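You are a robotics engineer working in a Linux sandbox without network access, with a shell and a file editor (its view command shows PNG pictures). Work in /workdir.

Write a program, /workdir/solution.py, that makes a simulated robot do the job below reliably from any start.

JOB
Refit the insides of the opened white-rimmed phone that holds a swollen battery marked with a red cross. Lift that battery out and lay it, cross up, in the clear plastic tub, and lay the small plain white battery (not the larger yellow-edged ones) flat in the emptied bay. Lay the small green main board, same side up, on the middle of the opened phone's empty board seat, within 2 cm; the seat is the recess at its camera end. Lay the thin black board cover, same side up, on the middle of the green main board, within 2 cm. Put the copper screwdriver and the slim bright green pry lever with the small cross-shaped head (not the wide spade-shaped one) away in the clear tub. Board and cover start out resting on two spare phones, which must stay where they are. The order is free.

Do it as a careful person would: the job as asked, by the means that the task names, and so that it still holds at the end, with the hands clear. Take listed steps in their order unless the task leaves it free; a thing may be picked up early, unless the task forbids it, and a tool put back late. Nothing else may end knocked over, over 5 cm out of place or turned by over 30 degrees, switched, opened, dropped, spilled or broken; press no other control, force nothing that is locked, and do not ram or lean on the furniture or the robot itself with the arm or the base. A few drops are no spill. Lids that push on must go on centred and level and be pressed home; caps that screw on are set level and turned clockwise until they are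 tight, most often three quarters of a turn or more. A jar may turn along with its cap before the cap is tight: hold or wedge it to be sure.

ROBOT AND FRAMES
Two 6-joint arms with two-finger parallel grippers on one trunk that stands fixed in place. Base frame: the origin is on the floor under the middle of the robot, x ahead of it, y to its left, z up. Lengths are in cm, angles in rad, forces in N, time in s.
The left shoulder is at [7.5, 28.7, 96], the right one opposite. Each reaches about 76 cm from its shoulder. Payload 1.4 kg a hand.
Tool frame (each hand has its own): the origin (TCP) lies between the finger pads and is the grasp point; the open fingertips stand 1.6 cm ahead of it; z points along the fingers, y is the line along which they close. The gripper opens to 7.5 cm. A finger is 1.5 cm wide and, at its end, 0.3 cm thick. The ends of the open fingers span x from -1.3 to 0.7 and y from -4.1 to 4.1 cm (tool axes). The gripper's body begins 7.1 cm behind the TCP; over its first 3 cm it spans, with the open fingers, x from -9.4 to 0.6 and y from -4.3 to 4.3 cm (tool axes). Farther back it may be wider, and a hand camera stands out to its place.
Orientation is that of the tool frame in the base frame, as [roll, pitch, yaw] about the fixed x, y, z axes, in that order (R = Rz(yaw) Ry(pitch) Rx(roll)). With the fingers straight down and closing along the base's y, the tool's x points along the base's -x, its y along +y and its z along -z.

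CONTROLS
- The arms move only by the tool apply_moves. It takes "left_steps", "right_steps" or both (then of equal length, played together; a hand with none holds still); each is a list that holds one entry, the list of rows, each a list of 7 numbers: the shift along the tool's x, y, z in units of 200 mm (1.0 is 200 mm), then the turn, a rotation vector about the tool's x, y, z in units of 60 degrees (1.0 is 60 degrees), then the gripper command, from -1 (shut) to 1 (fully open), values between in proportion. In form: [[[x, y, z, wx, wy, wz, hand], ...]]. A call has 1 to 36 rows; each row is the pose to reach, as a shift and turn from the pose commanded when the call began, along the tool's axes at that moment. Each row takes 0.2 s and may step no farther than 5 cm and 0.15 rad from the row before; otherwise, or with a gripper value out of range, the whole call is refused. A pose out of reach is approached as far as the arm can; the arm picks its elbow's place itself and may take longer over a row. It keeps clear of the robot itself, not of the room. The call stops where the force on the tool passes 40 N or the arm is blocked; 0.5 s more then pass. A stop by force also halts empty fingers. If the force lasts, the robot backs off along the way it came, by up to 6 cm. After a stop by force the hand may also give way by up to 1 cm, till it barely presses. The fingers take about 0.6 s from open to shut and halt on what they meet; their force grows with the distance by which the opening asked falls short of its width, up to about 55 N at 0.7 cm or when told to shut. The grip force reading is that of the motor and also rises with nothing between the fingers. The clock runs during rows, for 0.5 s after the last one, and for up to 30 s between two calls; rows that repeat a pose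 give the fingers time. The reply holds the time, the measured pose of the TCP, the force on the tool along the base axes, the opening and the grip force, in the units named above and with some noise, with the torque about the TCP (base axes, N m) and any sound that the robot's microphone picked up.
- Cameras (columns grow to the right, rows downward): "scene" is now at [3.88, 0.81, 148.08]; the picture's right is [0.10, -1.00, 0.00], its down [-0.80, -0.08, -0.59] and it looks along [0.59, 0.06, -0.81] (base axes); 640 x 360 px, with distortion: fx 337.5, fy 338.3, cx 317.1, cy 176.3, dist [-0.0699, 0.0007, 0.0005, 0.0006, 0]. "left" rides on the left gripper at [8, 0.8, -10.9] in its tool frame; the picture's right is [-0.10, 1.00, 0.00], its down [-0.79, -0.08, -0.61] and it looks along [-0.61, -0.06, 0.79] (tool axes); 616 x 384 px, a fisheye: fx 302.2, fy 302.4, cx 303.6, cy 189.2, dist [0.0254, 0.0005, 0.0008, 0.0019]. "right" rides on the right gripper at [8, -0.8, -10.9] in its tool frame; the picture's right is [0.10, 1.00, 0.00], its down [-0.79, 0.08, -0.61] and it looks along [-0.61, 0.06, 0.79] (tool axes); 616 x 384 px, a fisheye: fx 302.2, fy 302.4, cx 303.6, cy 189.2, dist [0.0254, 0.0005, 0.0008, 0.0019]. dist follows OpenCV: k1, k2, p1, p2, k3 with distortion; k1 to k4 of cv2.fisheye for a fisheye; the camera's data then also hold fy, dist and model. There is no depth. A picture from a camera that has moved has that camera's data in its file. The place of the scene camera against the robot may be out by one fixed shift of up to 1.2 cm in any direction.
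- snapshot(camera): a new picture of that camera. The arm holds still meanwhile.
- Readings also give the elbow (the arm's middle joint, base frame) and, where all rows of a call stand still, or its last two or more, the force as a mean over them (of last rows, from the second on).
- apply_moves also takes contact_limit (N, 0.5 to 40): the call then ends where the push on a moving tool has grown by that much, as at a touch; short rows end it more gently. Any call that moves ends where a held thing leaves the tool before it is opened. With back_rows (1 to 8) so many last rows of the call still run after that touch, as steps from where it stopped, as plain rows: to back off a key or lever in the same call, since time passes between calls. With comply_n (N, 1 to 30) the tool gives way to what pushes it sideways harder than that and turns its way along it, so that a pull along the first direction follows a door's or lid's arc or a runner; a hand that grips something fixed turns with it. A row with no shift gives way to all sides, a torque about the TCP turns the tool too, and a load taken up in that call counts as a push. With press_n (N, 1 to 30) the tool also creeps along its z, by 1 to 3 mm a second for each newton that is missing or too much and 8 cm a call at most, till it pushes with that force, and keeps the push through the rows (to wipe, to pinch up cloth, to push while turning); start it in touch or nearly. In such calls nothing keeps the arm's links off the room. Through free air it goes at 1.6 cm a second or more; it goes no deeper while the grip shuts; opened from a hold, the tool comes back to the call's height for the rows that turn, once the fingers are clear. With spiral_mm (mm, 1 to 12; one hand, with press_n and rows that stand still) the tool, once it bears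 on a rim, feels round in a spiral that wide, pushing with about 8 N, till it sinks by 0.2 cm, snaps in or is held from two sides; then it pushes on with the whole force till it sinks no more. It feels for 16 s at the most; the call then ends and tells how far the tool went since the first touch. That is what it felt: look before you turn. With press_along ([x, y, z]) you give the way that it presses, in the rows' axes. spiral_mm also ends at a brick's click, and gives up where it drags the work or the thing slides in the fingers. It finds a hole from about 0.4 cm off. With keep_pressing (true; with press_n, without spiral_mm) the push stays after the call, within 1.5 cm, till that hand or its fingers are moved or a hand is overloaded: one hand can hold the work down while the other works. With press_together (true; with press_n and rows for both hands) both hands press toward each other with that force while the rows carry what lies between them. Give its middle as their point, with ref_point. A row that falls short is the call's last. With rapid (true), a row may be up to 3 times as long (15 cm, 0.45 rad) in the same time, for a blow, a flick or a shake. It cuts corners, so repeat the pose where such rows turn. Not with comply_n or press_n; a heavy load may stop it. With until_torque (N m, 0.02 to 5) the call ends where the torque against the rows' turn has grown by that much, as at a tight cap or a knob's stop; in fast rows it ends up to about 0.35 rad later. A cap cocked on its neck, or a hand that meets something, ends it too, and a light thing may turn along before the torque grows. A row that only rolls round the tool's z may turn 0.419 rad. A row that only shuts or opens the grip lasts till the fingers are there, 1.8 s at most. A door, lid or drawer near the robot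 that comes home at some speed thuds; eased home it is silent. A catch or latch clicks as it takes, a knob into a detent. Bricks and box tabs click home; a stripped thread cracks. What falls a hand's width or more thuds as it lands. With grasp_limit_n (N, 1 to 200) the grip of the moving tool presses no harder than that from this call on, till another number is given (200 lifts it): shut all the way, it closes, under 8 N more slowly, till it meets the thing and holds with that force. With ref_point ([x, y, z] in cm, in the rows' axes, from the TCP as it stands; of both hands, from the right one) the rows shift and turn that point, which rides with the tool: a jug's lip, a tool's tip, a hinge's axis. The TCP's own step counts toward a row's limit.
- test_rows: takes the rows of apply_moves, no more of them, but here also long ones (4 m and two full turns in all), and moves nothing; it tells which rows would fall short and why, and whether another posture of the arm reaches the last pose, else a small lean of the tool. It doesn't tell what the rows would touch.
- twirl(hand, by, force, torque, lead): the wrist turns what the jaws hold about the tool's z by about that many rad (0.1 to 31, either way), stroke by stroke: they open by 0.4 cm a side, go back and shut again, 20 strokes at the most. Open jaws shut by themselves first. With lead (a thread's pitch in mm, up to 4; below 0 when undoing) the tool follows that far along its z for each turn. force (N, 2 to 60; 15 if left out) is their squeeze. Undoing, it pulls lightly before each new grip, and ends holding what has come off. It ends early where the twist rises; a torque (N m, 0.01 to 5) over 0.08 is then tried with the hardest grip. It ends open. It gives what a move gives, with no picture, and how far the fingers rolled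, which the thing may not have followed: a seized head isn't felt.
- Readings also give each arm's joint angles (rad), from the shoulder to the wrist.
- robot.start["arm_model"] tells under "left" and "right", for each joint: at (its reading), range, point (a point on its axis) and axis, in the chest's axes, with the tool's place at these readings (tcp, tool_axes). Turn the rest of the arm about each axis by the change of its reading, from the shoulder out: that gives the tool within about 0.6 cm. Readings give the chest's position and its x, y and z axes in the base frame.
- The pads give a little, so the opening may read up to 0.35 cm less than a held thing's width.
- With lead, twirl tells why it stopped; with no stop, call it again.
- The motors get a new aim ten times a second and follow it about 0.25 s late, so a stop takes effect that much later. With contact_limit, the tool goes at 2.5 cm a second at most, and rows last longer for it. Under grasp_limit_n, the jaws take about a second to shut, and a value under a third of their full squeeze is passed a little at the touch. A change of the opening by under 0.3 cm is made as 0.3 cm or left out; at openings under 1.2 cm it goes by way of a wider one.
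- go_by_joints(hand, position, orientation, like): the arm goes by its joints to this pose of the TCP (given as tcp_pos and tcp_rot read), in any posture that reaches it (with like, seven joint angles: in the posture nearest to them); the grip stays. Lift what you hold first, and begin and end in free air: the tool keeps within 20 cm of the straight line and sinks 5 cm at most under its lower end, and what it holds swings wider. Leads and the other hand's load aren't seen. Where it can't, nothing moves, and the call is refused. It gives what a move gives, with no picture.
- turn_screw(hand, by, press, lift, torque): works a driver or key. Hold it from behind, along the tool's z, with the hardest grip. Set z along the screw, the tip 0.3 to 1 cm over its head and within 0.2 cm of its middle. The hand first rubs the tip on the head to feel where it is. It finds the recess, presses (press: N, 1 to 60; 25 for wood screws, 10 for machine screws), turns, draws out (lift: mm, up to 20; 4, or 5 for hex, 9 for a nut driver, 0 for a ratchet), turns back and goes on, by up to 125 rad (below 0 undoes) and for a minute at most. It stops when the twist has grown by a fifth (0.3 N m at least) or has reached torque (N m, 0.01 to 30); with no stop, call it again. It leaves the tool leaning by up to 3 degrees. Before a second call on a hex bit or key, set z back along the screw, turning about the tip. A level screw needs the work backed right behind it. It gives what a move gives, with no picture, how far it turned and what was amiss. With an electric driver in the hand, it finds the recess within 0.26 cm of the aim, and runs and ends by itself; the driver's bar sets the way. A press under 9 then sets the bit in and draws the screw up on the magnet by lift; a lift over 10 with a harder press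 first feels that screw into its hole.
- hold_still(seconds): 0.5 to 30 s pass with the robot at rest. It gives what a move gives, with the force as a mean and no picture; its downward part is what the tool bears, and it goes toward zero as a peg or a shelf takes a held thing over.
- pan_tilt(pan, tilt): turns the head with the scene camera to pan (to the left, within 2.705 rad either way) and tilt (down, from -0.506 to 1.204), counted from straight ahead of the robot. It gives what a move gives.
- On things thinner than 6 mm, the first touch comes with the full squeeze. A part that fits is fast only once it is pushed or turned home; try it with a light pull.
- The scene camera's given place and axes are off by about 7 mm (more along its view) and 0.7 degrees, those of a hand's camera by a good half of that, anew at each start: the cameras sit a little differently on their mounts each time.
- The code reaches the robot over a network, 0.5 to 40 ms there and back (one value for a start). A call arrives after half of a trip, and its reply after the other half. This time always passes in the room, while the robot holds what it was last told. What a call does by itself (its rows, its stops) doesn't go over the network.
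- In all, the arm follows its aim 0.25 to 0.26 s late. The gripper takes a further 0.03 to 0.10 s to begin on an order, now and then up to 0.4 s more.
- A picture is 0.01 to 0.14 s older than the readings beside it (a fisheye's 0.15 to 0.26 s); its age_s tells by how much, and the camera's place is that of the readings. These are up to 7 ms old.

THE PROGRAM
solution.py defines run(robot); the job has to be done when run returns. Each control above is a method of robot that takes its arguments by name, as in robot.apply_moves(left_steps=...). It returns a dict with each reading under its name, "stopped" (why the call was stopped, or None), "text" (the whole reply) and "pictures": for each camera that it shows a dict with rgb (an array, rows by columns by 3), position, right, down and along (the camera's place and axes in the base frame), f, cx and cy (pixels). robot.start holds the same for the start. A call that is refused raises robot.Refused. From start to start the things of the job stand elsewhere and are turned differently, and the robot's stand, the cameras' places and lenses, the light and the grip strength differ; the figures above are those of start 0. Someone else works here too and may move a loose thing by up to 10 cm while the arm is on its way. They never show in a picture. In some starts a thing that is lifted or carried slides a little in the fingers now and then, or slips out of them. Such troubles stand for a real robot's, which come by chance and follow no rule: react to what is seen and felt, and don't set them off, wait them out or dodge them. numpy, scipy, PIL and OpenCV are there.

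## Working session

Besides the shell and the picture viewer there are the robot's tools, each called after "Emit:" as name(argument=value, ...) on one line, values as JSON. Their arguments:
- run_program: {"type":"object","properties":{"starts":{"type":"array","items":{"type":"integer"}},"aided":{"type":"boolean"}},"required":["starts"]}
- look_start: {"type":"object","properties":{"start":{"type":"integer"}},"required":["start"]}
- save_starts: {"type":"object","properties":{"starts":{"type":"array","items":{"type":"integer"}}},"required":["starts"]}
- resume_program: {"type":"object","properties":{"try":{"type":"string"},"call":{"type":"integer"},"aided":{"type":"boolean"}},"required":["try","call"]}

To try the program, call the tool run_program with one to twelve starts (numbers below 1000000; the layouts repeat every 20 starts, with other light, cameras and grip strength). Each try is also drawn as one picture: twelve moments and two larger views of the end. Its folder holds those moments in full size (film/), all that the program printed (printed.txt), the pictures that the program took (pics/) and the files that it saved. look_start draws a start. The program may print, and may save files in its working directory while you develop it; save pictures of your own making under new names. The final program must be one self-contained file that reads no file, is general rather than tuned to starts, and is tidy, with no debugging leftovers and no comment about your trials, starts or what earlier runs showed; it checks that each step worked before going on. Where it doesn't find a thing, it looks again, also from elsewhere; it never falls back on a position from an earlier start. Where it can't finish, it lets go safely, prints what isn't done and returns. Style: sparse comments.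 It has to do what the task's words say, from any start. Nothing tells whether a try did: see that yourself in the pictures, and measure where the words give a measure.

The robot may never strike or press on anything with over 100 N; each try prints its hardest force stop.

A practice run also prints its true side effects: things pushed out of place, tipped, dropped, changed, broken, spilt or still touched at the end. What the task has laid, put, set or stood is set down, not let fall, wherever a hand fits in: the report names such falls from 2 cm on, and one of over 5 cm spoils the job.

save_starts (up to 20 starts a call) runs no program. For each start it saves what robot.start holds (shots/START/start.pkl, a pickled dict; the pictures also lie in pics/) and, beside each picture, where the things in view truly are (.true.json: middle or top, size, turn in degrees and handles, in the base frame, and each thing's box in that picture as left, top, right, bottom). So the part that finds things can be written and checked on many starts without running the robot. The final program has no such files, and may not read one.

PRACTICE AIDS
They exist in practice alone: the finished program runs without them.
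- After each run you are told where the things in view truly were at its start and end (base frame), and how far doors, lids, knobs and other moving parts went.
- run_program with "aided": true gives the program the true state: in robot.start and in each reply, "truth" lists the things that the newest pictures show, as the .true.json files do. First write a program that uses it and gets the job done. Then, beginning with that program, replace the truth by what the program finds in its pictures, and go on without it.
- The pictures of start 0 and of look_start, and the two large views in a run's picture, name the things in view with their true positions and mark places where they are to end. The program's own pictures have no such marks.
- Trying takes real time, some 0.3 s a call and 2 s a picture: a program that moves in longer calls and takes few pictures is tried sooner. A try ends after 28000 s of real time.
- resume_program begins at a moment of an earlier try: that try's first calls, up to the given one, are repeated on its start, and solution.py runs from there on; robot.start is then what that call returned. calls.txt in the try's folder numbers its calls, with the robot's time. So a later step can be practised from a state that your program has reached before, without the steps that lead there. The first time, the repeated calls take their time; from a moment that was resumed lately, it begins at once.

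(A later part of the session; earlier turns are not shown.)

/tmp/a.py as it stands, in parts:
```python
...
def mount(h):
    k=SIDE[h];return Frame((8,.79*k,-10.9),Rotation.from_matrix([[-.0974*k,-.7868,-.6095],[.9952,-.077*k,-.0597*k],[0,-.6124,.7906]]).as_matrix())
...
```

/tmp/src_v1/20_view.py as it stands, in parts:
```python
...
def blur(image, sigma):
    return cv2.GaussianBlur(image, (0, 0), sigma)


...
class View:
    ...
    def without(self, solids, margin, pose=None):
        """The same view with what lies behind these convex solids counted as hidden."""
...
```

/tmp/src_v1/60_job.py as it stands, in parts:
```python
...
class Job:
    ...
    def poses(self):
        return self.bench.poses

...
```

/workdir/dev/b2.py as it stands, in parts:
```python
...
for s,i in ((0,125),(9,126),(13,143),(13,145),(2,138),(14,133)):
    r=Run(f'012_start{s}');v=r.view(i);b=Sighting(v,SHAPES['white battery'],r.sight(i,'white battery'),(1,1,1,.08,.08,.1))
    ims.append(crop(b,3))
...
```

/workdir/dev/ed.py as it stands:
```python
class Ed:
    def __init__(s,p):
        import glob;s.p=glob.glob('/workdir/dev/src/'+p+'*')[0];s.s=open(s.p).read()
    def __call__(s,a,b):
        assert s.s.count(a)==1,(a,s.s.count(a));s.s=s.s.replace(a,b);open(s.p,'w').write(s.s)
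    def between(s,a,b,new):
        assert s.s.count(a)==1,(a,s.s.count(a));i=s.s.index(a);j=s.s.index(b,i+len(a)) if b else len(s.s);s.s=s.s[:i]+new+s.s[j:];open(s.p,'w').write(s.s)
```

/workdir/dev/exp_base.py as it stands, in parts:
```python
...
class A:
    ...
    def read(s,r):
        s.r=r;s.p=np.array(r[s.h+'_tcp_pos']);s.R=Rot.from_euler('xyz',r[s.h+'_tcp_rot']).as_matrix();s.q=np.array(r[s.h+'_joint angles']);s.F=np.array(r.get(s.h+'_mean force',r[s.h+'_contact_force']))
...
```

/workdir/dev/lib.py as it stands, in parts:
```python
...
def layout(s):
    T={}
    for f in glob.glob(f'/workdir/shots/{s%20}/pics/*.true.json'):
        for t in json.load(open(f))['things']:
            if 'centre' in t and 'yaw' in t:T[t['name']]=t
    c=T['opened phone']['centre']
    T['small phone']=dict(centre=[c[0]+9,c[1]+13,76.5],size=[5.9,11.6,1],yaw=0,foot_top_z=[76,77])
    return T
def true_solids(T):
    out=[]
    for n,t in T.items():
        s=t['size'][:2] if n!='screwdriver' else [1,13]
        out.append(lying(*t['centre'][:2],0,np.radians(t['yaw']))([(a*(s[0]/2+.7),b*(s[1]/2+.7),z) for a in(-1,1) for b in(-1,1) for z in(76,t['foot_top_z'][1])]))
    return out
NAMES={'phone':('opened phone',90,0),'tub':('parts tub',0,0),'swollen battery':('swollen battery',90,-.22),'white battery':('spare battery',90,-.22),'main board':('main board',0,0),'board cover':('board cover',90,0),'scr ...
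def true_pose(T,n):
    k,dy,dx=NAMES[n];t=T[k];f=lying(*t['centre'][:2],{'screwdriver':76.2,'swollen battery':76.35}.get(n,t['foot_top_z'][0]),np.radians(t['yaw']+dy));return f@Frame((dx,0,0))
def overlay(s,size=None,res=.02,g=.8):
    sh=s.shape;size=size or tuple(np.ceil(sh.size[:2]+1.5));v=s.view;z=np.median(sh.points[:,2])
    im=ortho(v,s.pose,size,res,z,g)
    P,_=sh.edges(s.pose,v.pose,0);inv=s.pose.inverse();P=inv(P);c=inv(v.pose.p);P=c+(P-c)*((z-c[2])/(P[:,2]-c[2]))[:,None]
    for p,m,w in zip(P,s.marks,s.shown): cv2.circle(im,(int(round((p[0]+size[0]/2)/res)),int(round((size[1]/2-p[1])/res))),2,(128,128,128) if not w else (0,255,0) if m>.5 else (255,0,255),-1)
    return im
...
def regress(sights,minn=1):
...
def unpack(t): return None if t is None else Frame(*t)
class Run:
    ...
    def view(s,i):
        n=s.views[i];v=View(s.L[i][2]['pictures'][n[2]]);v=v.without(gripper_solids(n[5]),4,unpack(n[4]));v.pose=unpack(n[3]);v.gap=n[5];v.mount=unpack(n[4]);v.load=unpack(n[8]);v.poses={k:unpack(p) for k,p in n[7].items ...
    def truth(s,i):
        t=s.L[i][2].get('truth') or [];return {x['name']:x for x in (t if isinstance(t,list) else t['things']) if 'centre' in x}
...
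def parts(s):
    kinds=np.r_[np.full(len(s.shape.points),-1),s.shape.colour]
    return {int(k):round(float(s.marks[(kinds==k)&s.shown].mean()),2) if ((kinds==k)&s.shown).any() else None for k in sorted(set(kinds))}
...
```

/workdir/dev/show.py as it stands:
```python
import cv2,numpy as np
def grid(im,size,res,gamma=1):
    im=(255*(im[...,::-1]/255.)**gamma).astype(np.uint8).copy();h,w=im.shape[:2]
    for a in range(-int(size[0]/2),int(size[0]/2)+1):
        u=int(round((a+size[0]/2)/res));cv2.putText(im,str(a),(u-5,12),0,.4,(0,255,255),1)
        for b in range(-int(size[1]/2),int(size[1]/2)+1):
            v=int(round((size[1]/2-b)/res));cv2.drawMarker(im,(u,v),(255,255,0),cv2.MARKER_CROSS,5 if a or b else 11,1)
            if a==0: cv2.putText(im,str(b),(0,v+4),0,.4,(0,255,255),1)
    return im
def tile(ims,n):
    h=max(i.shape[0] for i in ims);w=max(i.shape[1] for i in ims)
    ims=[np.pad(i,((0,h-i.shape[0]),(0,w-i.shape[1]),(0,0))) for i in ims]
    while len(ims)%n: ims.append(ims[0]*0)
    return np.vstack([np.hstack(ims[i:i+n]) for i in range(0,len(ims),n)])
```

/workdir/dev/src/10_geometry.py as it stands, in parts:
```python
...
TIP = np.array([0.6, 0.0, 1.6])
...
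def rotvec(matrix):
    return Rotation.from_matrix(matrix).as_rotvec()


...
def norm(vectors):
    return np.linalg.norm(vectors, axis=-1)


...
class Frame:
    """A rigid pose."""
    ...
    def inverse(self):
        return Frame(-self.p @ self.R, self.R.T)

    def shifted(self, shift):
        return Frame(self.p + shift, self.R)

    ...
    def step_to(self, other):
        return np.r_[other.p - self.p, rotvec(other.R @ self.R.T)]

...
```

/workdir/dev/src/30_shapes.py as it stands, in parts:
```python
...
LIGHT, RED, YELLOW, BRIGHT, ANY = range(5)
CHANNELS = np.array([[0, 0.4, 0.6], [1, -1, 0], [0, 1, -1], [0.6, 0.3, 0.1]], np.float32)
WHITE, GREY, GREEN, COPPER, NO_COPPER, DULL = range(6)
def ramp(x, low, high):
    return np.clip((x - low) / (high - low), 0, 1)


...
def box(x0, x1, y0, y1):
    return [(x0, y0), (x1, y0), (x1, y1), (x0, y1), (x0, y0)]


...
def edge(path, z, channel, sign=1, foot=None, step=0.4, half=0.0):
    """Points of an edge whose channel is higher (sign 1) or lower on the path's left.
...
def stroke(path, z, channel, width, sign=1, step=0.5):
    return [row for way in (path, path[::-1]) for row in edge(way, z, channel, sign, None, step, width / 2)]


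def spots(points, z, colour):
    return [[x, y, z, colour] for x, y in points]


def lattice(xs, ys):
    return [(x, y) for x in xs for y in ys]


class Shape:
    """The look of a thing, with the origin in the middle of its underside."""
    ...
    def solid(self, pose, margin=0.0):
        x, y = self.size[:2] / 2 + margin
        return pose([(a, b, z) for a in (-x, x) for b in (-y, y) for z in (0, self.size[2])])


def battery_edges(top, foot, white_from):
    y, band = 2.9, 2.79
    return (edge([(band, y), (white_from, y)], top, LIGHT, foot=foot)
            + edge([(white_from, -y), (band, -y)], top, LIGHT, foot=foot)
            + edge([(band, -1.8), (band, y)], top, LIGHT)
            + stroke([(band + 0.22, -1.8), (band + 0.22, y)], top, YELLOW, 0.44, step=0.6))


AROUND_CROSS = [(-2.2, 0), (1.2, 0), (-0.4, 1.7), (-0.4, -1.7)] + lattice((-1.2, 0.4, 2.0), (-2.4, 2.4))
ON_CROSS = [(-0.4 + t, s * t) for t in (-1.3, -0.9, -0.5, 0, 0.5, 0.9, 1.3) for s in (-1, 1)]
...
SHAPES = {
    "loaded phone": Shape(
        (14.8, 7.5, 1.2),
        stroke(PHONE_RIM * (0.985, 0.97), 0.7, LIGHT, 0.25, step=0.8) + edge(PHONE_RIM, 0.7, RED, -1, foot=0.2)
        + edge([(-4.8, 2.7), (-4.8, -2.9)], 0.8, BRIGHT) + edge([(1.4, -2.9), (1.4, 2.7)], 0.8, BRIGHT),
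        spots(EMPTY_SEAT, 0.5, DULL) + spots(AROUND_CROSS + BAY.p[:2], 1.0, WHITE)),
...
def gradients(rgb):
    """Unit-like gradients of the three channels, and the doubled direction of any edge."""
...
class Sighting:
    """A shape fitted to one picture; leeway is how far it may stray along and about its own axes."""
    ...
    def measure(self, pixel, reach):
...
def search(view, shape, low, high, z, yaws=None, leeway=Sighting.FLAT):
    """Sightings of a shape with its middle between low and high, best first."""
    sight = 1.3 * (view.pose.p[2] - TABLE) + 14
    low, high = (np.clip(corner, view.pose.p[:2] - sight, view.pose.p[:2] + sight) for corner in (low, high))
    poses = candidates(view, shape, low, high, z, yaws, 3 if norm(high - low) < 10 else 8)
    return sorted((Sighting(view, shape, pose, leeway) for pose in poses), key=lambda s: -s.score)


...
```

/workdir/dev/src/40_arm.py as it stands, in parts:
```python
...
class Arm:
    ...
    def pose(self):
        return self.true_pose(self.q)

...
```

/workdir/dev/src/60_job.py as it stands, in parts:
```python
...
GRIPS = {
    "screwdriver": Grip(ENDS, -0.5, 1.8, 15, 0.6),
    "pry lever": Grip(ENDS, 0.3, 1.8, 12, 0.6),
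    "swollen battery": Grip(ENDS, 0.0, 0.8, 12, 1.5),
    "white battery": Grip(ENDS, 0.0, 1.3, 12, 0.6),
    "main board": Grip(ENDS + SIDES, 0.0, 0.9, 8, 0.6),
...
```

View /tmp/a.png

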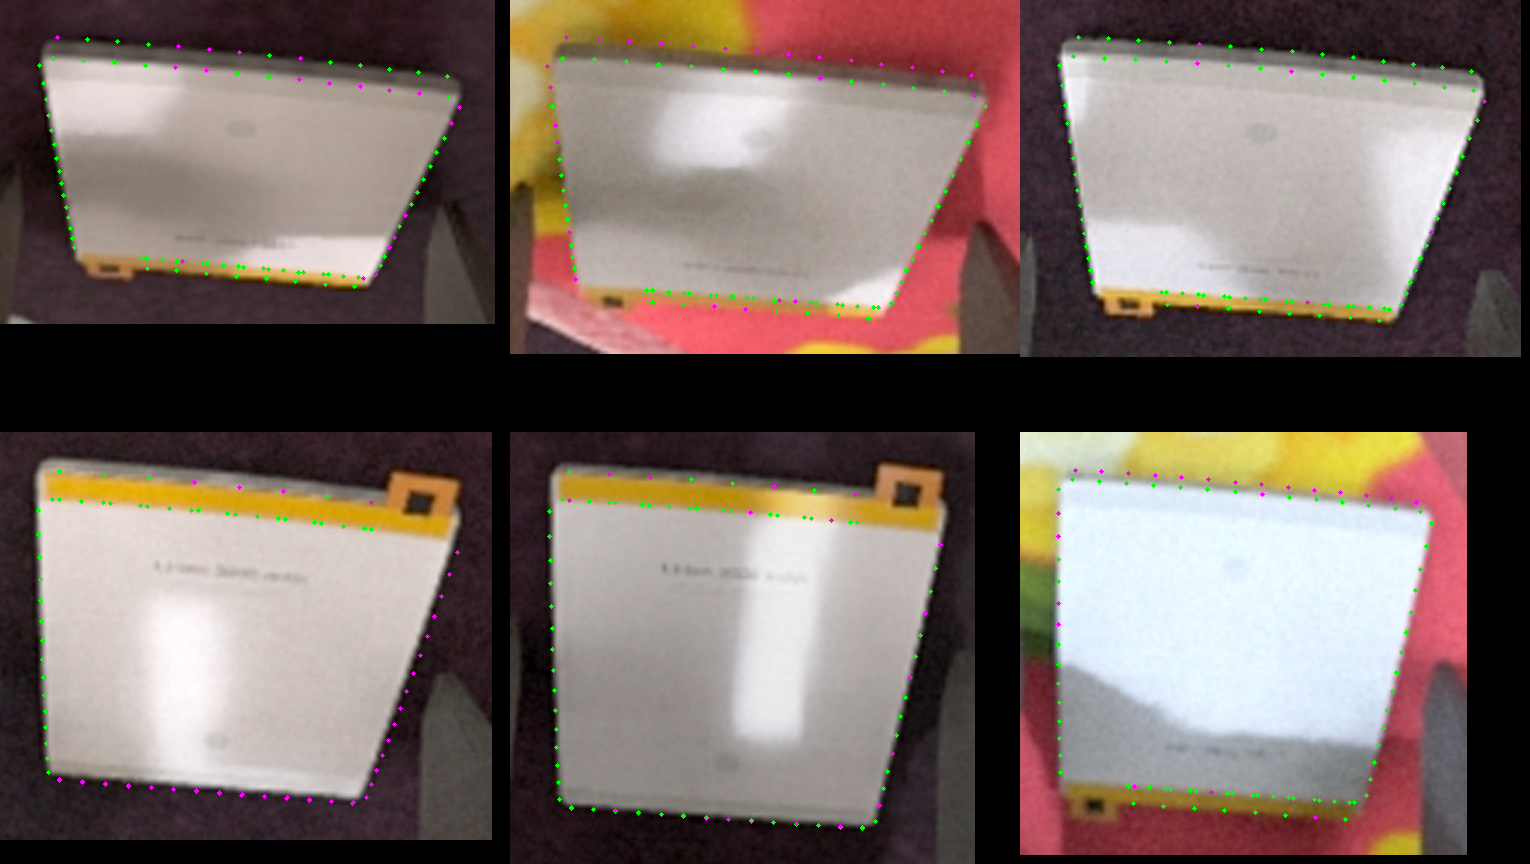

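```bash
cd /workdir/dev; cat > b4.py <<'E'
from lib import *
RUNS=[f'012_start{s}' for s in (0,2,5,9,12,13,14)]
def model(y=2.87,band=2.77,end=-3.19,w=.42):
    return Shape((6.5,5.8,.4),edge([(band, -1.8), (band, y),(end,y),(end,-y),(band,-y)], .4, LIGHT)+ stroke([(band + w/2, -1.8), (band + w/2, y)], .4, YELLOW, w, step=0.6),spots(AROUND_CROSS + ON_CROSS, 0.4, WHITE))
sh=model()
S=[]
for n in RUNS:
    r=Run(n);Z=[];D=[];A=[]
    for _,i,name,p,score,tag in r.sights:
        if name!='white battery' or i not in r.views or tag=='wide' or score<.5:continue
        T=r.truth(i);t=T.get('spare battery');ph=T.get('opened phone')
        if not t:continue
        v=r.view(i);p=unpack(p);z=np.mean(t['foot_top_z'])-.2
        if t['foot_top_z'][1]<76.45:
            s=search(v,sh,p.p[:2]-1,p.p[:2]+1,76,(p.yaw,p.yaw),Sighting.LEVEL)[0];Z.append(s.pose.p[2]-76);S.append(s)
        elif ph and norm(np.array(ph['centre'])-t['centre'])<4 and ph['foot_top_z']==[76,76.7] and len(A)<3:
            s=search(v,sh,p.p[:2]-1,p.p[:2]+1,z,(p.yaw,p.yaw),(1,1,.15,.08,.08,.1))[0];s=Sighting(v,sh,s.pose,(1,1,.15,.08,.08,.1))
            f=Sighting(v.without([sh.solid(s.pose,.1)],1),SHAPES['phone'],v.poses['phone'])
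            e=(s.pose.p-f.pose.p)[0]-(t['centre'][0]-ph['centre'][0]-.2)
            if tag=='held':D.append((e,s.pose.p[2]-z))
            else:A.append((e,s.pose.p[2]-z,*np.degrees(rotvec(s.pose.R)[:2]),np.ptp(t['foot_top_z'])))
    print(n,'table z',np.array(Z));print('   held dx,dz',*np.array(D).T[:,:8]);print('   laid',*np.array(A))
regress(S)
E
python b4.py
```

```text
012_start0 table z [ 0.19  0.07 -0.02]
   held dx,dz [-0.09 -0.09 -0.05] [ 0.02 -0.04 -0.01]
   laid [-0.04  0.01  0.09  2.43  0.8 ] [-0.02 -0.03  0.28  2.16  0.8 ] [-0.03 -0.    0.13  1.89  0.8 ]
012_start2 table z [ 0.03  0.05 -0.    0.2   0.15  0.15  0.14]
   held dx,dz [-0.16 -0.14 -0.13] [0.12 0.   0.08]
   laid [-0.18  0.23 -0.07  1.17  0.5 ] [-0.16  0.18 -0.36  1.35  0.5 ] [-0.14  0.14 -0.17  0.33  0.5 ]
012_start5 table z [-0.02 -0.03 -0.01 -0.01 -0.15  0.08  0.14  0.12  0.13  0.03]
   held dx,dz [-0.55 -0.12] [0.34 0.09]
   laid [-0.07  0.06 -0.18  2.36  0.7 ]
012_start9 table z [-0.02  0.02  0.01  0.  ]
   held dx,dz [0.38 0.44 0.35 0.38] [-0.1  -0.09 -0.04 -0.11]
   laid [-0.09  0.01  0.04  2.32  0.7 ] [-0.05 -0.03 -0.48  2.18  0.7 ] [-0.15  0.07 -0.09  1.26  0.7 ]
012_start12 table z [-0.05 -0.01 -0.01 -0.01  0.04  0.15  0.18  0.22]
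   held dx,dz [-0.16 -0.17 -0.14 -0.11] [0.06 0.07 0.02 0.04]
   laid [-0.14  0.11 -0.45  0.89  0.5 ]
012_start13 table z [ 0.11  0.04 -0.04  0.15  0.15  0.1 ]
   held dx,dz [ 0.04 -0.1  -0.07 -0.11] [-0.09  0.02  0.01 -0.  ]
   laid [-0.11  0.04 -0.03  2.3   0.8 ] [-0.19  0.15  0.29  2.6   0.8 ] [-0.19  0.18 -0.27  2.27  0.8 ]
012_start14 table z [0.28 0.2  0.2 ]
   held dx,dz [-0.12 -0.17 -0.02] [0.19 0.09 0.09]
   laid [-0.11  0.13 -0.93  0.39  0.5 ]
  c0+1(2.77 0.53 0.40)n(1.0 0.0): d-0.01 z+0.01 f+0.00 s0.9 | c0+1(-0.21 2.87 0.40)n(0.0 1.0): d+0.02 z-0.07 f+0.00 s1.0 | c0+1(-3.19 -0.00 0.40)n(-1.0 0.0): d-0.01 z-0.02 f+0.00 s0.9
  c0+1(-0.21 -2.87 0.40)n(0.0 -1.0): d-0.00 z+0.03 f+0.00 s0.9 | c2+1(2.98 0.53 0.40)n(1.0 0.0): d-0.02 z+0.03 f+0.00 s0.9 | c2+1(2.98 0.54 0.40)n(-1.0 0.0): d-0.02 z+0.00 f+0.00 s0.8
```

```bash
cd /workdir/dev; python - <<'E'
s=open('b4.py').read()
s=s.replace("y=2.87,band=2.77,end=-3.19","y=2.89,band=2.77,end=-3.21").replace("+ stroke(","+edge([(end,y),(end,-y)],.4,LIGHT,foot=.07)+ stroke(")
s=s.replace("s=Sighting(v,sh,s.pose,(1,1,.15,.08,.08,.1))","ray=s.pose.p-v.pose.p;ray/=norm(ray);ss=[Sighting(v,sh,s.pose.shifted(k*ray),(1,1,.15,.08,.08,.1)) for k in (-.3,0,.3)];s=max(ss,key=lambda s:s.score)")
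open('b4.py','w').write(s)
E
python b4.py
```

```text
012_start0 table z [ 0.11  0.01 -0.07]
   held dx,dz [-0.37  0.02  0.38] [ 0.22 -0.09 -0.13]
   laid [ 0.05 -0.07  0.05  2.27  0.8 ] [ 0.07 -0.11  0.33  2.05  0.8 ] [ 0.07 -0.07  0.15  1.9   0.8 ]
012_start2 table z [-0.08 -0.06 -0.09  0.08  0.03  0.08  0.08]
   held dx,dz [-0.01 -0.03  0.06] [-0.   -0.1  -0.09]
   laid [-0.13  0.15 -0.36  1.06  0.5 ] [-0.09  0.07 -0.6   0.98  0.5 ] [-0.07  0.04 -0.18 -0.02  0.5 ]
012_start5 table z [-0.14 -0.12 -0.1  -0.09 -0.21  0.    0.07  0.05  0.08 -0.02]
   held dx,dz [0.25 0.35] [-0.05 -0.07]
   laid [ 0.04 -0.03 -0.21  2.16  0.7 ]
012_start9 table z [-0.09 -0.06 -0.04 -0.04]
   held dx,dz [0.4  0.49 0.4  0.43] [-0.13 -0.13 -0.08 -0.14]
   laid [ 0.03 -0.07  0.09  2.2   0.7 ] [ 0.05 -0.21 -0.31  1.78  0.7 ] [-0.01 -0.05 -0.3   2.43  0.7 ]
012_start12 table z [-0.15 -0.1  -0.09 -0.09 -0.05  0.04  0.09  0.1 ]
   held dx,dz [ 0.   -0.03 -0.08  0.07] [-0.08 -0.05 -0.05 -0.11]
   laid [-0.05 -0.04 -0.06  0.34  0.5 ]
012_start13 table z [-0.   -0.03 -0.1   0.07  0.09  0.03]
   held dx,dz [0.14 0.01 0.05 0.  ] [-0.15 -0.05 -0.06 -0.07]
   laid [-0.02 -0.05 -0.11  2.1   0.8 ] [-0.07  0.02 -0.03  3.69  0.8 ] [-0.08 -0.02 -0.45  2.28  0.8 ]
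012_start14 table z [0.17 0.1  0.14]
   held dx,dz [ 0.04 -0.1   0.04] [0.06 0.01 0.02]
   laid [-0.03 -0.   -0.74 -0.04  0.5 ]
  c0+1(2.77 0.55 0.40)n(1.0 0.0): d-0.01 z+0.01 f+0.00 s0.9 | c0+1(-0.22 2.89 0.40)n(0.0 1.0): d+0.02 z-0.06 f+0.00 s0.9 | c0+1(-3.21 -0.00 0.40)n(-1.0 0.0): d+0.01 z-0.02 f+0.00 s0.9
  c0+1(-0.22 -2.89 0.40)n(0.0 -1.0): d-0.01 z+0.04 f+0.00 s0.9 | c0+1(-3.21 -0.00 0.40)n(-1.0 0.0): d-0.12 z+0.12 f-0.10 s0.7 | c2+1(2.98 0.55 0.40)n(1.0 0.0): d-0.01 z+0.03 f+0.00 s0.9
  c2+1(2.98 0.54 0.40)n(-1.0 0.0): d-0.02 z+0.01 f+0.00 s0.8
```

```bash
cd /workdir/dev; cat > b5.py <<'E'
from lib import *
RUNS=[f'012_start{s}' for s in (0,2,5,9,12,13,14)]
def model(y=2.885,band=2.77,end=-3.2,w=.42):
    return Shape((6.5,5.8,.4),edge([(band, -1.8), (band, y),(end,y),(end,-y),(band,-y)], .4, LIGHT)+ stroke([(band + w/2, -1.8), (band + w/2, y)], .4, YELLOW, w, step=0.6),spots(AROUND_CROSS + ON_CROSS, 0.4, WHITE))
sh=model()
for n in RUNS:
    r=Run(n);load=None;D=[]
    for _,i,name,p,score,tag in r.sights:
        if name!='white battery' or i not in r.views or tag=='wide' or score<.5:continue
        T=r.truth(i);t=T.get('spare battery');ph=T.get('opened phone')
        if not t:continue
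        v=r.view(i);p=unpack(p);hand=v.pose@v.mount.inverse();tip=hand([TIP,TIP*(-1,1,1)])[:,2].min()
        if tag=='near':
            if D:break
            if tip<76.3:
                s=search(v,sh,p.p[:2]-1,p.p[:2]+1,tip,(p.yaw,p.yaw))[0];load=hand.inverse()@s.pose
        elif ph and norm(np.array(ph['centre'])-t['centre'])<4:
            s=Sighting(v,sh,hand@load);l=search(v,sh,p.p[:2]-1,p.p[:2]+1,tip,(p.yaw,p.yaw),Sighting.LOOSE)[0]
            f=Sighting(v.without([sh.solid(s.pose,.1)],1),SHAPES['phone'],v.poses['phone'])
            e=[(q.pose.p-f.pose.p)[0]-(t['centre'][0]-ph['centre'][0]-.2) for q in (s,l)]
            print(n,i,'dx flat/loose',np.array(e),'scores',np.array([s.score,l.score]),'pred',(s.pose.p-(hand@load).p)[:2],'loose-flat',s.pose.step_to(l.pose)[2:5]*[1,57,57]);D=[1]
E
python b5.py
```

```text
012_start0 107 dx flat/loose [-0.06 -0.46] scores [0.69 0.83] pred [ 0.04 -0.11] loose-flat [ 0.26 -0.03  0.79]
012_start0 114 dx flat/loose [-0.1  -0.03] scores [0.81 0.88] pred [ 0.05 -0.06] loose-flat [-0.04  0.1  -0.12]
012_start0 125 dx flat/loose [-0.06  0.01] scores [0.86 0.9 ] pred [ 0.05 -0.05] loose-flat [-0.04  0.06 -0.1 ]
012_start2 134 dx flat/loose [-0.05 -0.13] scores [0.63 0.7 ] pred [0.02 0.02] loose-flat [ 0.04 -0.25 -1.61]
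012_start2 136 dx flat/loose [-0.08 -0.1 ] scores [0.62 0.7 ] pred [0.02 0.  ] loose-flat [-0.04  0.19 -2.01]
012_start2 138 dx flat/loose [-0.06 -0.09] scores [0.75 0.73] pred [0.02 0.  ] loose-flat [ 0.04  0.04 -0.43]
012_start5 156 dx flat/loose [-0.09 -0.47] scores [0.76 0.78] pred [0.03 0.17] loose-flat [ 0.25 -0.07  1.31]
012_start5 158 dx flat/loose [-0.04  0.02] scores [0.87 0.86] pred [0.03 0.16] loose-flat [-0.04 -0.07 -0.15]
012_start9 114 dx flat/loose [-0.07  0.44] scores [0.65 0.65] pred [-0.01 -0.08] loose-flat [-0.12 -0.21  1.72]
012_start9 117 dx flat/loose [-0.02  0.51] scores [0.69 0.63] pred [-0.02 -0.06] loose-flat [-0.13  0.17  1.65]
012_start9 119 dx flat/loose [-0.09 -0.29] scores [0.76 0.88] pred [-0.02 -0.06] loose-flat [ 0.01 -0.14 -2.37]
012_start9 126 dx flat/loose [-0.05  0.43] scores [0.75 0.67] pred [ 0.   -0.04] loose-flat [-0.11 -0.    2.21]
012_start12 142 dx flat/loose [-0.04 -0.12] scores [0.63 0.76] pred [ 0.04 -0.07] loose-flat [ 0.01  0.4  -1.97]
012_start12 144 dx flat/loose [-0.06 -0.13] scores [0.57 0.76] pred [ 0.04 -0.08] loose-flat [ 0.   -0.03 -2.11]
012_start12 146 dx flat/loose [-0.08 -0.1 ] scores [0.69 0.78] pred [ 0.06 -0.06] loose-flat [-0.02  0.2  -1.02]
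012_start12 152 dx flat/loose [-0.08 -0.07] scores [0.68 0.83] pred [ 0.03 -0.07] loose-flat [-0.01  0.38 -0.88]
012_start13 133 dx flat/loose [-0.02  0.1 ] scores [0.72 0.79] pred [-0.15 -0.05] loose-flat [-0.09 -0.14 -0.13]
012_start13 143 dx flat/loose [-0.07 -0.04] scores [0.8  0.86] pred [-0.15 -0.02] loose-flat [-0.02 -0.16  0.2 ]
012_start13 145 dx flat/loose [-0.06 -0.01] scores [0.76 0.89] pred [-0.14 -0.03] loose-flat [-0.04 -0.26  0.12]
012_start13 157 dx flat/loose [-0.1  -0.05] scores [0.71 0.89] pred [-0.16 -0.01] loose-flat [-0.03 -0.15  0.44]
012_start14 123 dx flat/loose [ 0.01 -0.09] scores [0.57 0.68] pred [ 0.03 -0.05] loose-flat [ 0.04  0.49 -1.61]
012_start14 128 dx flat/loose [-0.11 -0.13] scores [0.68 0.66] pred [ 0.03 -0.05] loose-flat [ 0.02  0.32 -0.03]
012_start14 133 dx flat/loose [0.03 0.02] scores [0.65 0.68] pred [ 0.04 -0.04] loose-flat [0.02 0.67 0.32]
```

```bash
cd /workdir/dev; cat > mv.py <<'E'
import pickle,sys,glob,numpy as np
for d in sorted(glob.glob('/workdir/runs/'+sys.argv[1]+'*')):
    try:L=pickle.load(open(d+'/log.pkl','rb'))
    except Exception:continue
    last={}
    for i,(n,kw,r) in enumerate(L):
        t=r.get('truth') or [];t=t if isinstance(t,list) else t['things']
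        names=[x['name'] for x in t]
        for x in t:
            if 'centre' not in x or names.count(x['name'])>1:continue
            c=np.array(x['centre'])
            if x['name'] in last:
                j,c0,y0=last[x['name']]
                if np.linalg.norm(c-c0)>1.5:
                    dist=min([np.linalg.norm(np.array(q[s+'_tcp_pos'])-c0) for _,_,q in L[max(j-2,0):i+1] for s in('left','right') if s+'_tcp_pos' in q]+[99])
                    if dist>5.5:print(d[14:],x['name'],j,i,c0,c,y0,x.get('yaw'),round(dist,1))
            last[x['name']]=(i,c,x.get('yaw'))
E
python mv.py 0 | awk '$0!~/012_start(0|9|13|14) / || $(NF-10)<120' | head -20
cat > s1.py <<'E'
from lib import *
ims=[]
for s in (0,2,3,5,9,12,13,14):
    r=Run(f'012_start{s}');T=layout(s);k=0
    for i in sorted(r.views):
        if i>26 or r.views[i][2]!='right':continue
        v=r.view(i);off=v.poses['phone'].p-true_pose(T,'phone').p;p=true_pose(T,'screwdriver').shifted(off)
        f=search(v,SHAPES['screwdriver'],p.p[:2]-1,p.p[:2]+1,76.3,(p.yaw-.1,p.yaw+.1))[0]
        if f.seen>.9 and k<2 and (k==0 or i>20):
            k+=1;im=overlay(f,(14,2.6),.02);cv2.putText(im,f'{s} {i} {parts(f)}',(5,122),0,.5,(255,255,255),1);ims.append(im)
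cv2.imwrite('/tmp/a.png',tile(ims,2))
E
python s1.py
```

```text
Traceback (most recent call last):
  File "/workdir/dev/mv.py", line 6, in <module>
    for i,(n,kw,r) in enumerate(L):
          ^^^^^^^^
ValueError: too many values to unpack (expected 3)
```

View /tmp/a.png

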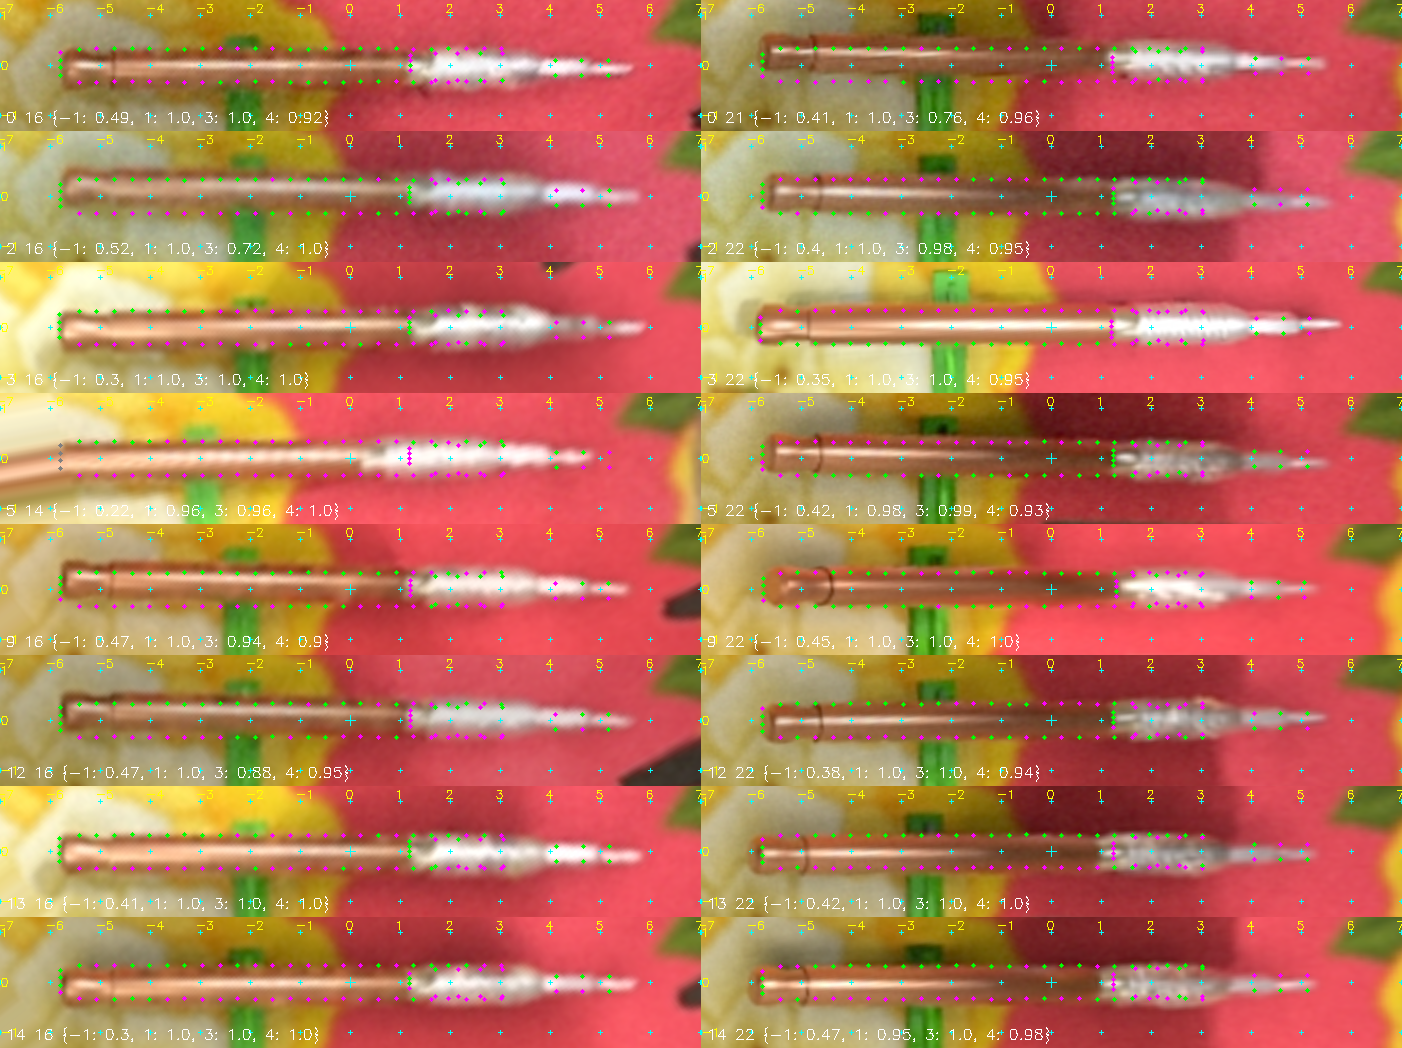

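```bash
cd /workdir/dev; python mv.py 01 | head -12; cat > /tmp/e.py <<'E'
from ed import Ed
e=Ed('30')
e("LIGHT, RED, YELLOW, BRIGHT, ANY = range(5)","LIGHT, RED, YELLOW, BRIGHT, COPPERY = range(5)")
e.between("def colour_classes","def box(",'''def copper(rgb):
    r, g, b = np.moveaxis(rgb, -1, 0)
    warmth = (g - b) / (abs(r - b) + 8)
    return ramp(warmth, 0.03, 0.22) * ramp(warmth, 0.64, 0.46) * ramp((r - b) / (r + 20), 0.12, 0.35)


def colour_classes(rgb):
    """How well each pixel fits each of the colours, from -1 to 1."""
    r, g, b = np.moveaxis(rgb, -1, 0)
    top, low = np.maximum(np.maximum(r, g), b), np.minimum(np.minimum(r, g), b)
    saturation, coppery = (top - low) / (top + 20), copper(rgb)
    return 2 * np.stack([
        ramp(saturation, 0.34, 0.2) * ramp(low, 50, 100),
        ramp(saturation, 0.4, 0.24) * ramp(top, 20, 45),
        ramp((g - np.maximum(r, b)) / (g + 20), 0.1, 0.28),
        coppery, 1 - coppery,
        ramp((np.maximum(r, g) - b) / (top + 30), 0.4, 0.22)], -1) - 1


''')
e.between("def battery_edges","AROUND_CROSS =",'''def battery_edges(top, white_from):
    y, band = 2.89, 2.77
    return (edge([(band, -1.8), (band, y), (white_from, y)], top, LIGHT)
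            + edge([(white_from, -y), (band, -y)], top, LIGHT)
            + stroke([(band + 0.21, -1.8), (band + 0.21, y)], top, YELLOW, 0.42, step=0.6))


''')
e("battery_edges(0.44, 0.44, -2.8)","battery_edges(0.44, -2.8)")
e("battery_edges(0.4, 0.05, -3.24) + edge([(-3.24, 2.9), (-3.24, -2.9)], 0.4, LIGHT, foot=0.05)","battery_edges(0.4, -3.21) + edge([(-3.21, 2.9), (-3.21, -2.9)], 0.4, LIGHT)")
e.between("        stroke([(-5.6, 0), (3.2, 0)]","        spots(lattice(np.linspace(-5.4, 0.7, 16)",'''        stroke([(-5.6, 0), (1.0, 0)], 0.37, COPPERY, 0.7, step=0.35)
        + stroke([(1.5, 0), (3.3, 0)], 0.3, LIGHT, 0.58) + stroke([(3.9, 0), (5.3, 0)], 0.25, LIGHT, 0.3)
        + edge([(-5.75, 0.3), (-5.75, -0.3)], 0.45, COPPERY, step=0.12)
        + edge([(1.2, -0.25), (1.2, 0.25)], 0.5, COPPERY, step=0.1),
''')
e.between("def gradients","def candidates",'''def gradients(rgb):
    """The gradient of each channel as a complex number of nearly unit length."""
    rgb = blur(rgb, 0.9)
    values = np.dstack([rgb @ CHANNELS.T, 0.3 * blur(copper(rgb), 0.9)])
    values[..., [LIGHT, BRIGHT]] = np.log(values[..., [LIGHT, BRIGHT]] + 15)
    values[..., [RED, YELLOW]] *= 3 / (rgb.sum(-1, keepdims=True) + 60)
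    gx, gy = np.gradient(values, axis=(0, 1))
    slope = gx + 1j * gy
    return slope / np.hypot(abs(slope), 0.025)


''')
e("    slope, doubled = gradients(rgb)","    slope = gradients(rgb)")
e('''            along = (doubled / way ** 2 if channel == ANY else -slope[..., channel] / way).real * shown
            maps[channel, k] = (along if channel == ANY else along * abs(along)).astype(np.float32)
''','''            along = (-slope[..., channel] / way).real * shown
            maps[channel, k] = (along * abs(along)).astype(np.float32)
''')
e('''    drop = (rgb[:, :-4] + rgb[:, 1:-3] - rgb[:, 3:-1] - rgb[:, 4:]) / 2
    drop /= rgb.mean((1, 2))[:, None, None] + 25
    index = np.arange(len(pixels))
    response = (drop @ CHANNELS.T)[index, :, channel % ANY] * sign[:, None]
    response[channel == ANY] = norm(drop[channel == ANY]) * 0.7
''','''    index = np.arange(len(pixels))
    values = np.dstack([rgb @ CHANNELS.T / (rgb.mean((1, 2), keepdims=True) + 25), 0.3 * copper(rgb)])
    values = values[index, :, channel] * sign[:, None]
    response = (values[:, :-4] + values[:, 1:-3] - values[:, 3:-1] - values[:, 4:]) / 2
''')
e('''        _, _, offset, strength, shown = self.measure(pixel, 2)
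''','''        slack = max(0.1 / pixel, 1.5)
        _, _, offset, strength, shown = self.measure(pixel, slack + 0.5)
''')
e("np.exp(-(offset / 1.5) ** 2)","np.exp(-(offset / slack) ** 2)")
E
PYTHONPATH=. python /tmp/e.py; python s1.py
cat > ev.py <<'E'
"""ev.py RUNPREFIX every name...: true and false scores in logged hand views."""
from lib import *
from multiprocessing import Pool
def work(d):
    r=Run(d.split('/')[-1]);out=[];idx=sorted(r.views)
    first=[i for i in idx if i>19][0];T0=layout(int(d.split('start')[1]));off=r.view(first).poses['phone'].p-true_pose(T0,'phone').p;off[2]=0
    held={n[1]:n[2] for n in r.sights if n[5]=='held'}
    for i in [i for i in idx if i<260][::EVERY]:
        v=r.view(i);T=r.truth(i)
        if 'opened phone' in T and norm(np.array(T['opened phone']['centre'])-T0['opened phone']['centre'])>3:break
        for name in WHAT:
            sh=SHAPES[name];k=NAMES[name][0];true=None
            if k in T and 'yaw' in T[k]:
                p=true_pose(T,name).shifted(off);p.p[2]=np.mean(T[k]['foot_top_z'])-sh.size[2]/2 if name in GRIPS else 76
                lee=Sighting.LEVEL if name in GRIPS else Sighting.FLAT
                if norm(p.p-v.pose.p)<32:
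                    s=search(v,sh,p.p[:2]-1.2,p.p[:2]+1.2,p.p[2],None,lee)[0];true=(s.score,s.seen,parts(s),s.pose.p,s.pose.R)
            elif k in T:continue
            else:p=Frame((0,0,0))
            c=(v.pose@v.mount.inverse()).p[:2]
            f=[s for s in search(v,sh,c-14,c+14,76+.5*(name in GRIPS),None,Sighting.LEVEL if name in GRIPS else Sighting.FLAT) if norm((s.pose.p-p.p)[:2])>3.5]
            out.append((name,r.name,i,held.get(i)==name,true,f and (f[0].score,f[0].seen,parts(f[0]),f[0].pose.p,f[0].pose.R)))
    return out
EVERY=int(sys.argv[2]);WHAT=sys.argv[3:]
with Pool(2) as P:R=sum(P.map(work,sorted(glob.glob('/workdir/runs/'+sys.argv[1]+'*')),1),[])
pickle.dump(R,open('/tmp/ev.pkl','wb'))
for name in WHAT:
    t=sorted([x for x in R if x[0]==name and x[4] and not x[3] and x[4][1]>.85],key=lambda x:x[4][0]);f=sorted([x for x in R if x[0]==name and x[5]],key=lambda x:-x[5][0]);h=[x[4][0] for x in R if x[0]==name and x[4] and x[3]]
    print(name,len(t),'true',np.percentile([x[4][0] for x in t],(0,5,20,50,90)),'false',np.percentile([x[5][0] for x in f],(50,90,98,100)),'held',np.percentile(h or [0],(0,20,50)))
    print('    low',*[f'{x[1][9:]}:{x[2]} {x[4][2]}' for x in t[:4]]);print('    high',*[f'{x[1][9:]}:{x[2]} {x[5][3]}' for x in f[:4]])
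E
time python ev.py 012 3 screwdriver "pry lever" "main board" "board cover" "swollen battery" "white battery" tub phone
```

```text
012_start0 tiny screw 344 355 [56.7  5.3 76.6] [56.5  8.5 76.6] -86.0 -86.0 7.9
012_start12 tiny screw 77 117 [29.5  1.9 76.6] [29.4  8.2 76.6] -90.0 -90.0 5.8
012_start13 small phone frame 211 399 [ 46.9 -26.3  76.7] [ 49.5 -26.   77.4] -2.0 0.0 8.2
012_start14 tiny screw 85 97 [44.5 -7.  76.6] [ 44.7 -13.   76.6] -90.0 -90.0 5.8
012_start14 tiny screw 98 99 [ 44.7 -13.   76.6] [44.6 -6.9 76.6] -90.0 -90.0 19.6
012_start14 tiny screw 106 107 [44.6 -6.9 76.6] [ 44.7 -13.   76.6] -90.0 -90.0 23.9
012_start14 tiny screw 108 120 [ 44.7 -13.   76.6] [44.6 -6.9 76.6] -90.0 -90.0 7.8
012_start14 spare battery 197 198 [ 48.3 -10.3  76.8] [ 48.  -10.4  79.4] -92.0 -92.0 6.7
012_start14 speaker module 197 198 [ 43.8 -10.   76.9] [ 43.5 -10.1  79.6] -91.0 -90.0 11.1
012_start14 tiny screw 197 198 [43.7 -7.  76.8] [43.3 -7.1 79.5] -91.0 -90.0 12.0
012_start14 spare battery 211 212 [ 47.8 -10.5  79.5] [ 47.5 -10.6  82.1] -91.0 -91.0 6.7
012_start14 speaker module 211 212 [ 43.3 -10.2  79.7] [ 43.1 -10.4  82.4] -90.0 -90.0 11.0
screwdriver 63 true [0.02 0.09 0.15 0.3  0.51] false [0.14 0.27 0.49 0.58] held [0. 0. 0.]
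    low 9:57 {-1: 0.07, 1: 1.0, 3: 0.38, 4: 0.85} 13:209 {-1: 0.2, 1: 0.77, 3: 0.46, 4: 0.84} 13:176 {-1: 0.19, 1: 1.0, 3: 0.48, 4: 0.77} 14:121 {-1: 0.17, 1: 0.88, 3: 0.77, 4: 0.8}
    high 2:57 [ 50.56 -29.29  76.94] 13:50 [ 54.37 -32.22  77.21] 9:67 [ 50.02 -11.03  77.65] 2:38 [ 50.57 -29.77  77.49]
pry lever 77 true [0.01 0.03 0.22 0.48 0.69] false [0.08 0.22 0.37 0.5 ] held [0.55 0.58 0.68]
    low 9:148 {-1: 0.28, 2: 0.04} 9:105 {-1: 0.2, 2: 0.07} 9:114 {-1: 0.29, 2: 0.06} 9:77 {-1: 0.32, 2: 0.07}
    high 5:147 [ 57.39 -20.28  76.59] 14:56 [ 43.6  -18.42  75.91] 12:115 [ 48.32 -14.9   76.19] 5:56 [ 43.19 -11.14  76.36]
main board 31 true [0.09 0.1  0.27 0.7  0.8 ] false [0.25 0.31 0.34 0.39] held [0.25 0.36 0.78]
    low 12:200 {-1: 0.3, 1: 0.33, 5: 0.89} 2:222 {-1: 0.27, 1: 0.35, 5: 1.0} 12:216 {-1: 0.28, 1: 0.39, 5: 1.0} 2:239 {-1: 0.23, 1: 0.57, 5: 1.0}
    high 14:142 [46.6   2.47 76.87] 3:166 [61.42 -2.14 75.96] 0:14 [ 60.29 -22.06  76.04] 14:163 [46.31 -7.25 76.6 ]
board cover 67 true [0.67 0.7  0.75 0.77 0.81] false [0.23 0.27 0.32 0.4 ] held [0.74 0.77 0.77]
    low 9:30 {-1: 0.68, 5: 1.0} 14:142 {-1: 0.68, 5: 1.0} 2:145 {-1: 0.68, 5: 1.0} 2:30 {-1: 0.7, 5: 1.0}
    high 3:198 [54.48 -0.85 76.48] 5:205 [50.07 13.46 76.45] 0:14 [ 62.19 -24.72  76.24] 3:166 [59.32 -0.95 76.39]
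swollen battery 62 true [0.35 0.44 0.55 0.7  0.76] false [0.25 0.38 0.41 0.49] held [0.48 0.56 0.6 ]
    low 9:105 {-1: 0.44, 0: 0.8} 9:126 {-1: 0.44, 0: 0.96} 3:205 {-1: 0.57, 0: 0.76} 3:179 {-1: 0.54, 0: 0.82}
    high 12:200 [33.35  4.3  76.22] 12:216 [33.46  4.36 76.18] 2:222 [38.34  0.82 76.29] 5:219 [48.78 -0.76 76.47]
white battery 62 true [0.52 0.62 0.73 0.83 0.92] false [0.5  0.67 0.76 0.91] held [0.61 0.63 0.72]
    low 3:112 {-1: 0.52, 0: 1.0} 3:127 {-1: 0.55, 0: 1.0} 5:205 {-1: 0.62, 0: 1.0} 13:167 {-1: 0.62, 0: 1.0}
    high 0:66 [53.66 -0.7  76.33] 9:77 [44.9   9.45 76.36] 3:61 [49.99 -0.6  76.7 ] 2:239 [51.18 14.49 76.48]
tub 2 true [0.66 0.66 0.66 0.67 0.67] false [0.34 0.45 0.55 0.65] held [0. 0. 0.]
    low 0:87 {-1: 0.67} 0:77 {-1: 0.68}
    high 13:117 [ 52.63 -29.59  76.  ] 2:109 [ 47.77 -22.88  76.  ] 13:68 [ 50.01 -31.61  76.  ] 2:127 [ 47.66 -22.96  76.  ]
phone 48 true [0.37 0.42 0.56 0.7  0.84] false [0.25 0.33 0.42 0.53] held [0. 0. 0.]
    low 14:163 {-1: 0.38, 5: 0.99} 14:152 {-1: 0.4, 5: 0.99} 14:181 {-1: 0.42, 5: 0.99} 14:171 {-1: 0.47, 5: 0.95}
    high 3:222 [47.91 -0.48 76.  ] 3:205 [48.07 -0.47 76.  ] 0:14 [ 63.67 -18.57  76.  ] 5:219 [47.48 -0.66 76.  ]
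real	6m2.894s
user	11m18.165s
sys	0m10.732s
```

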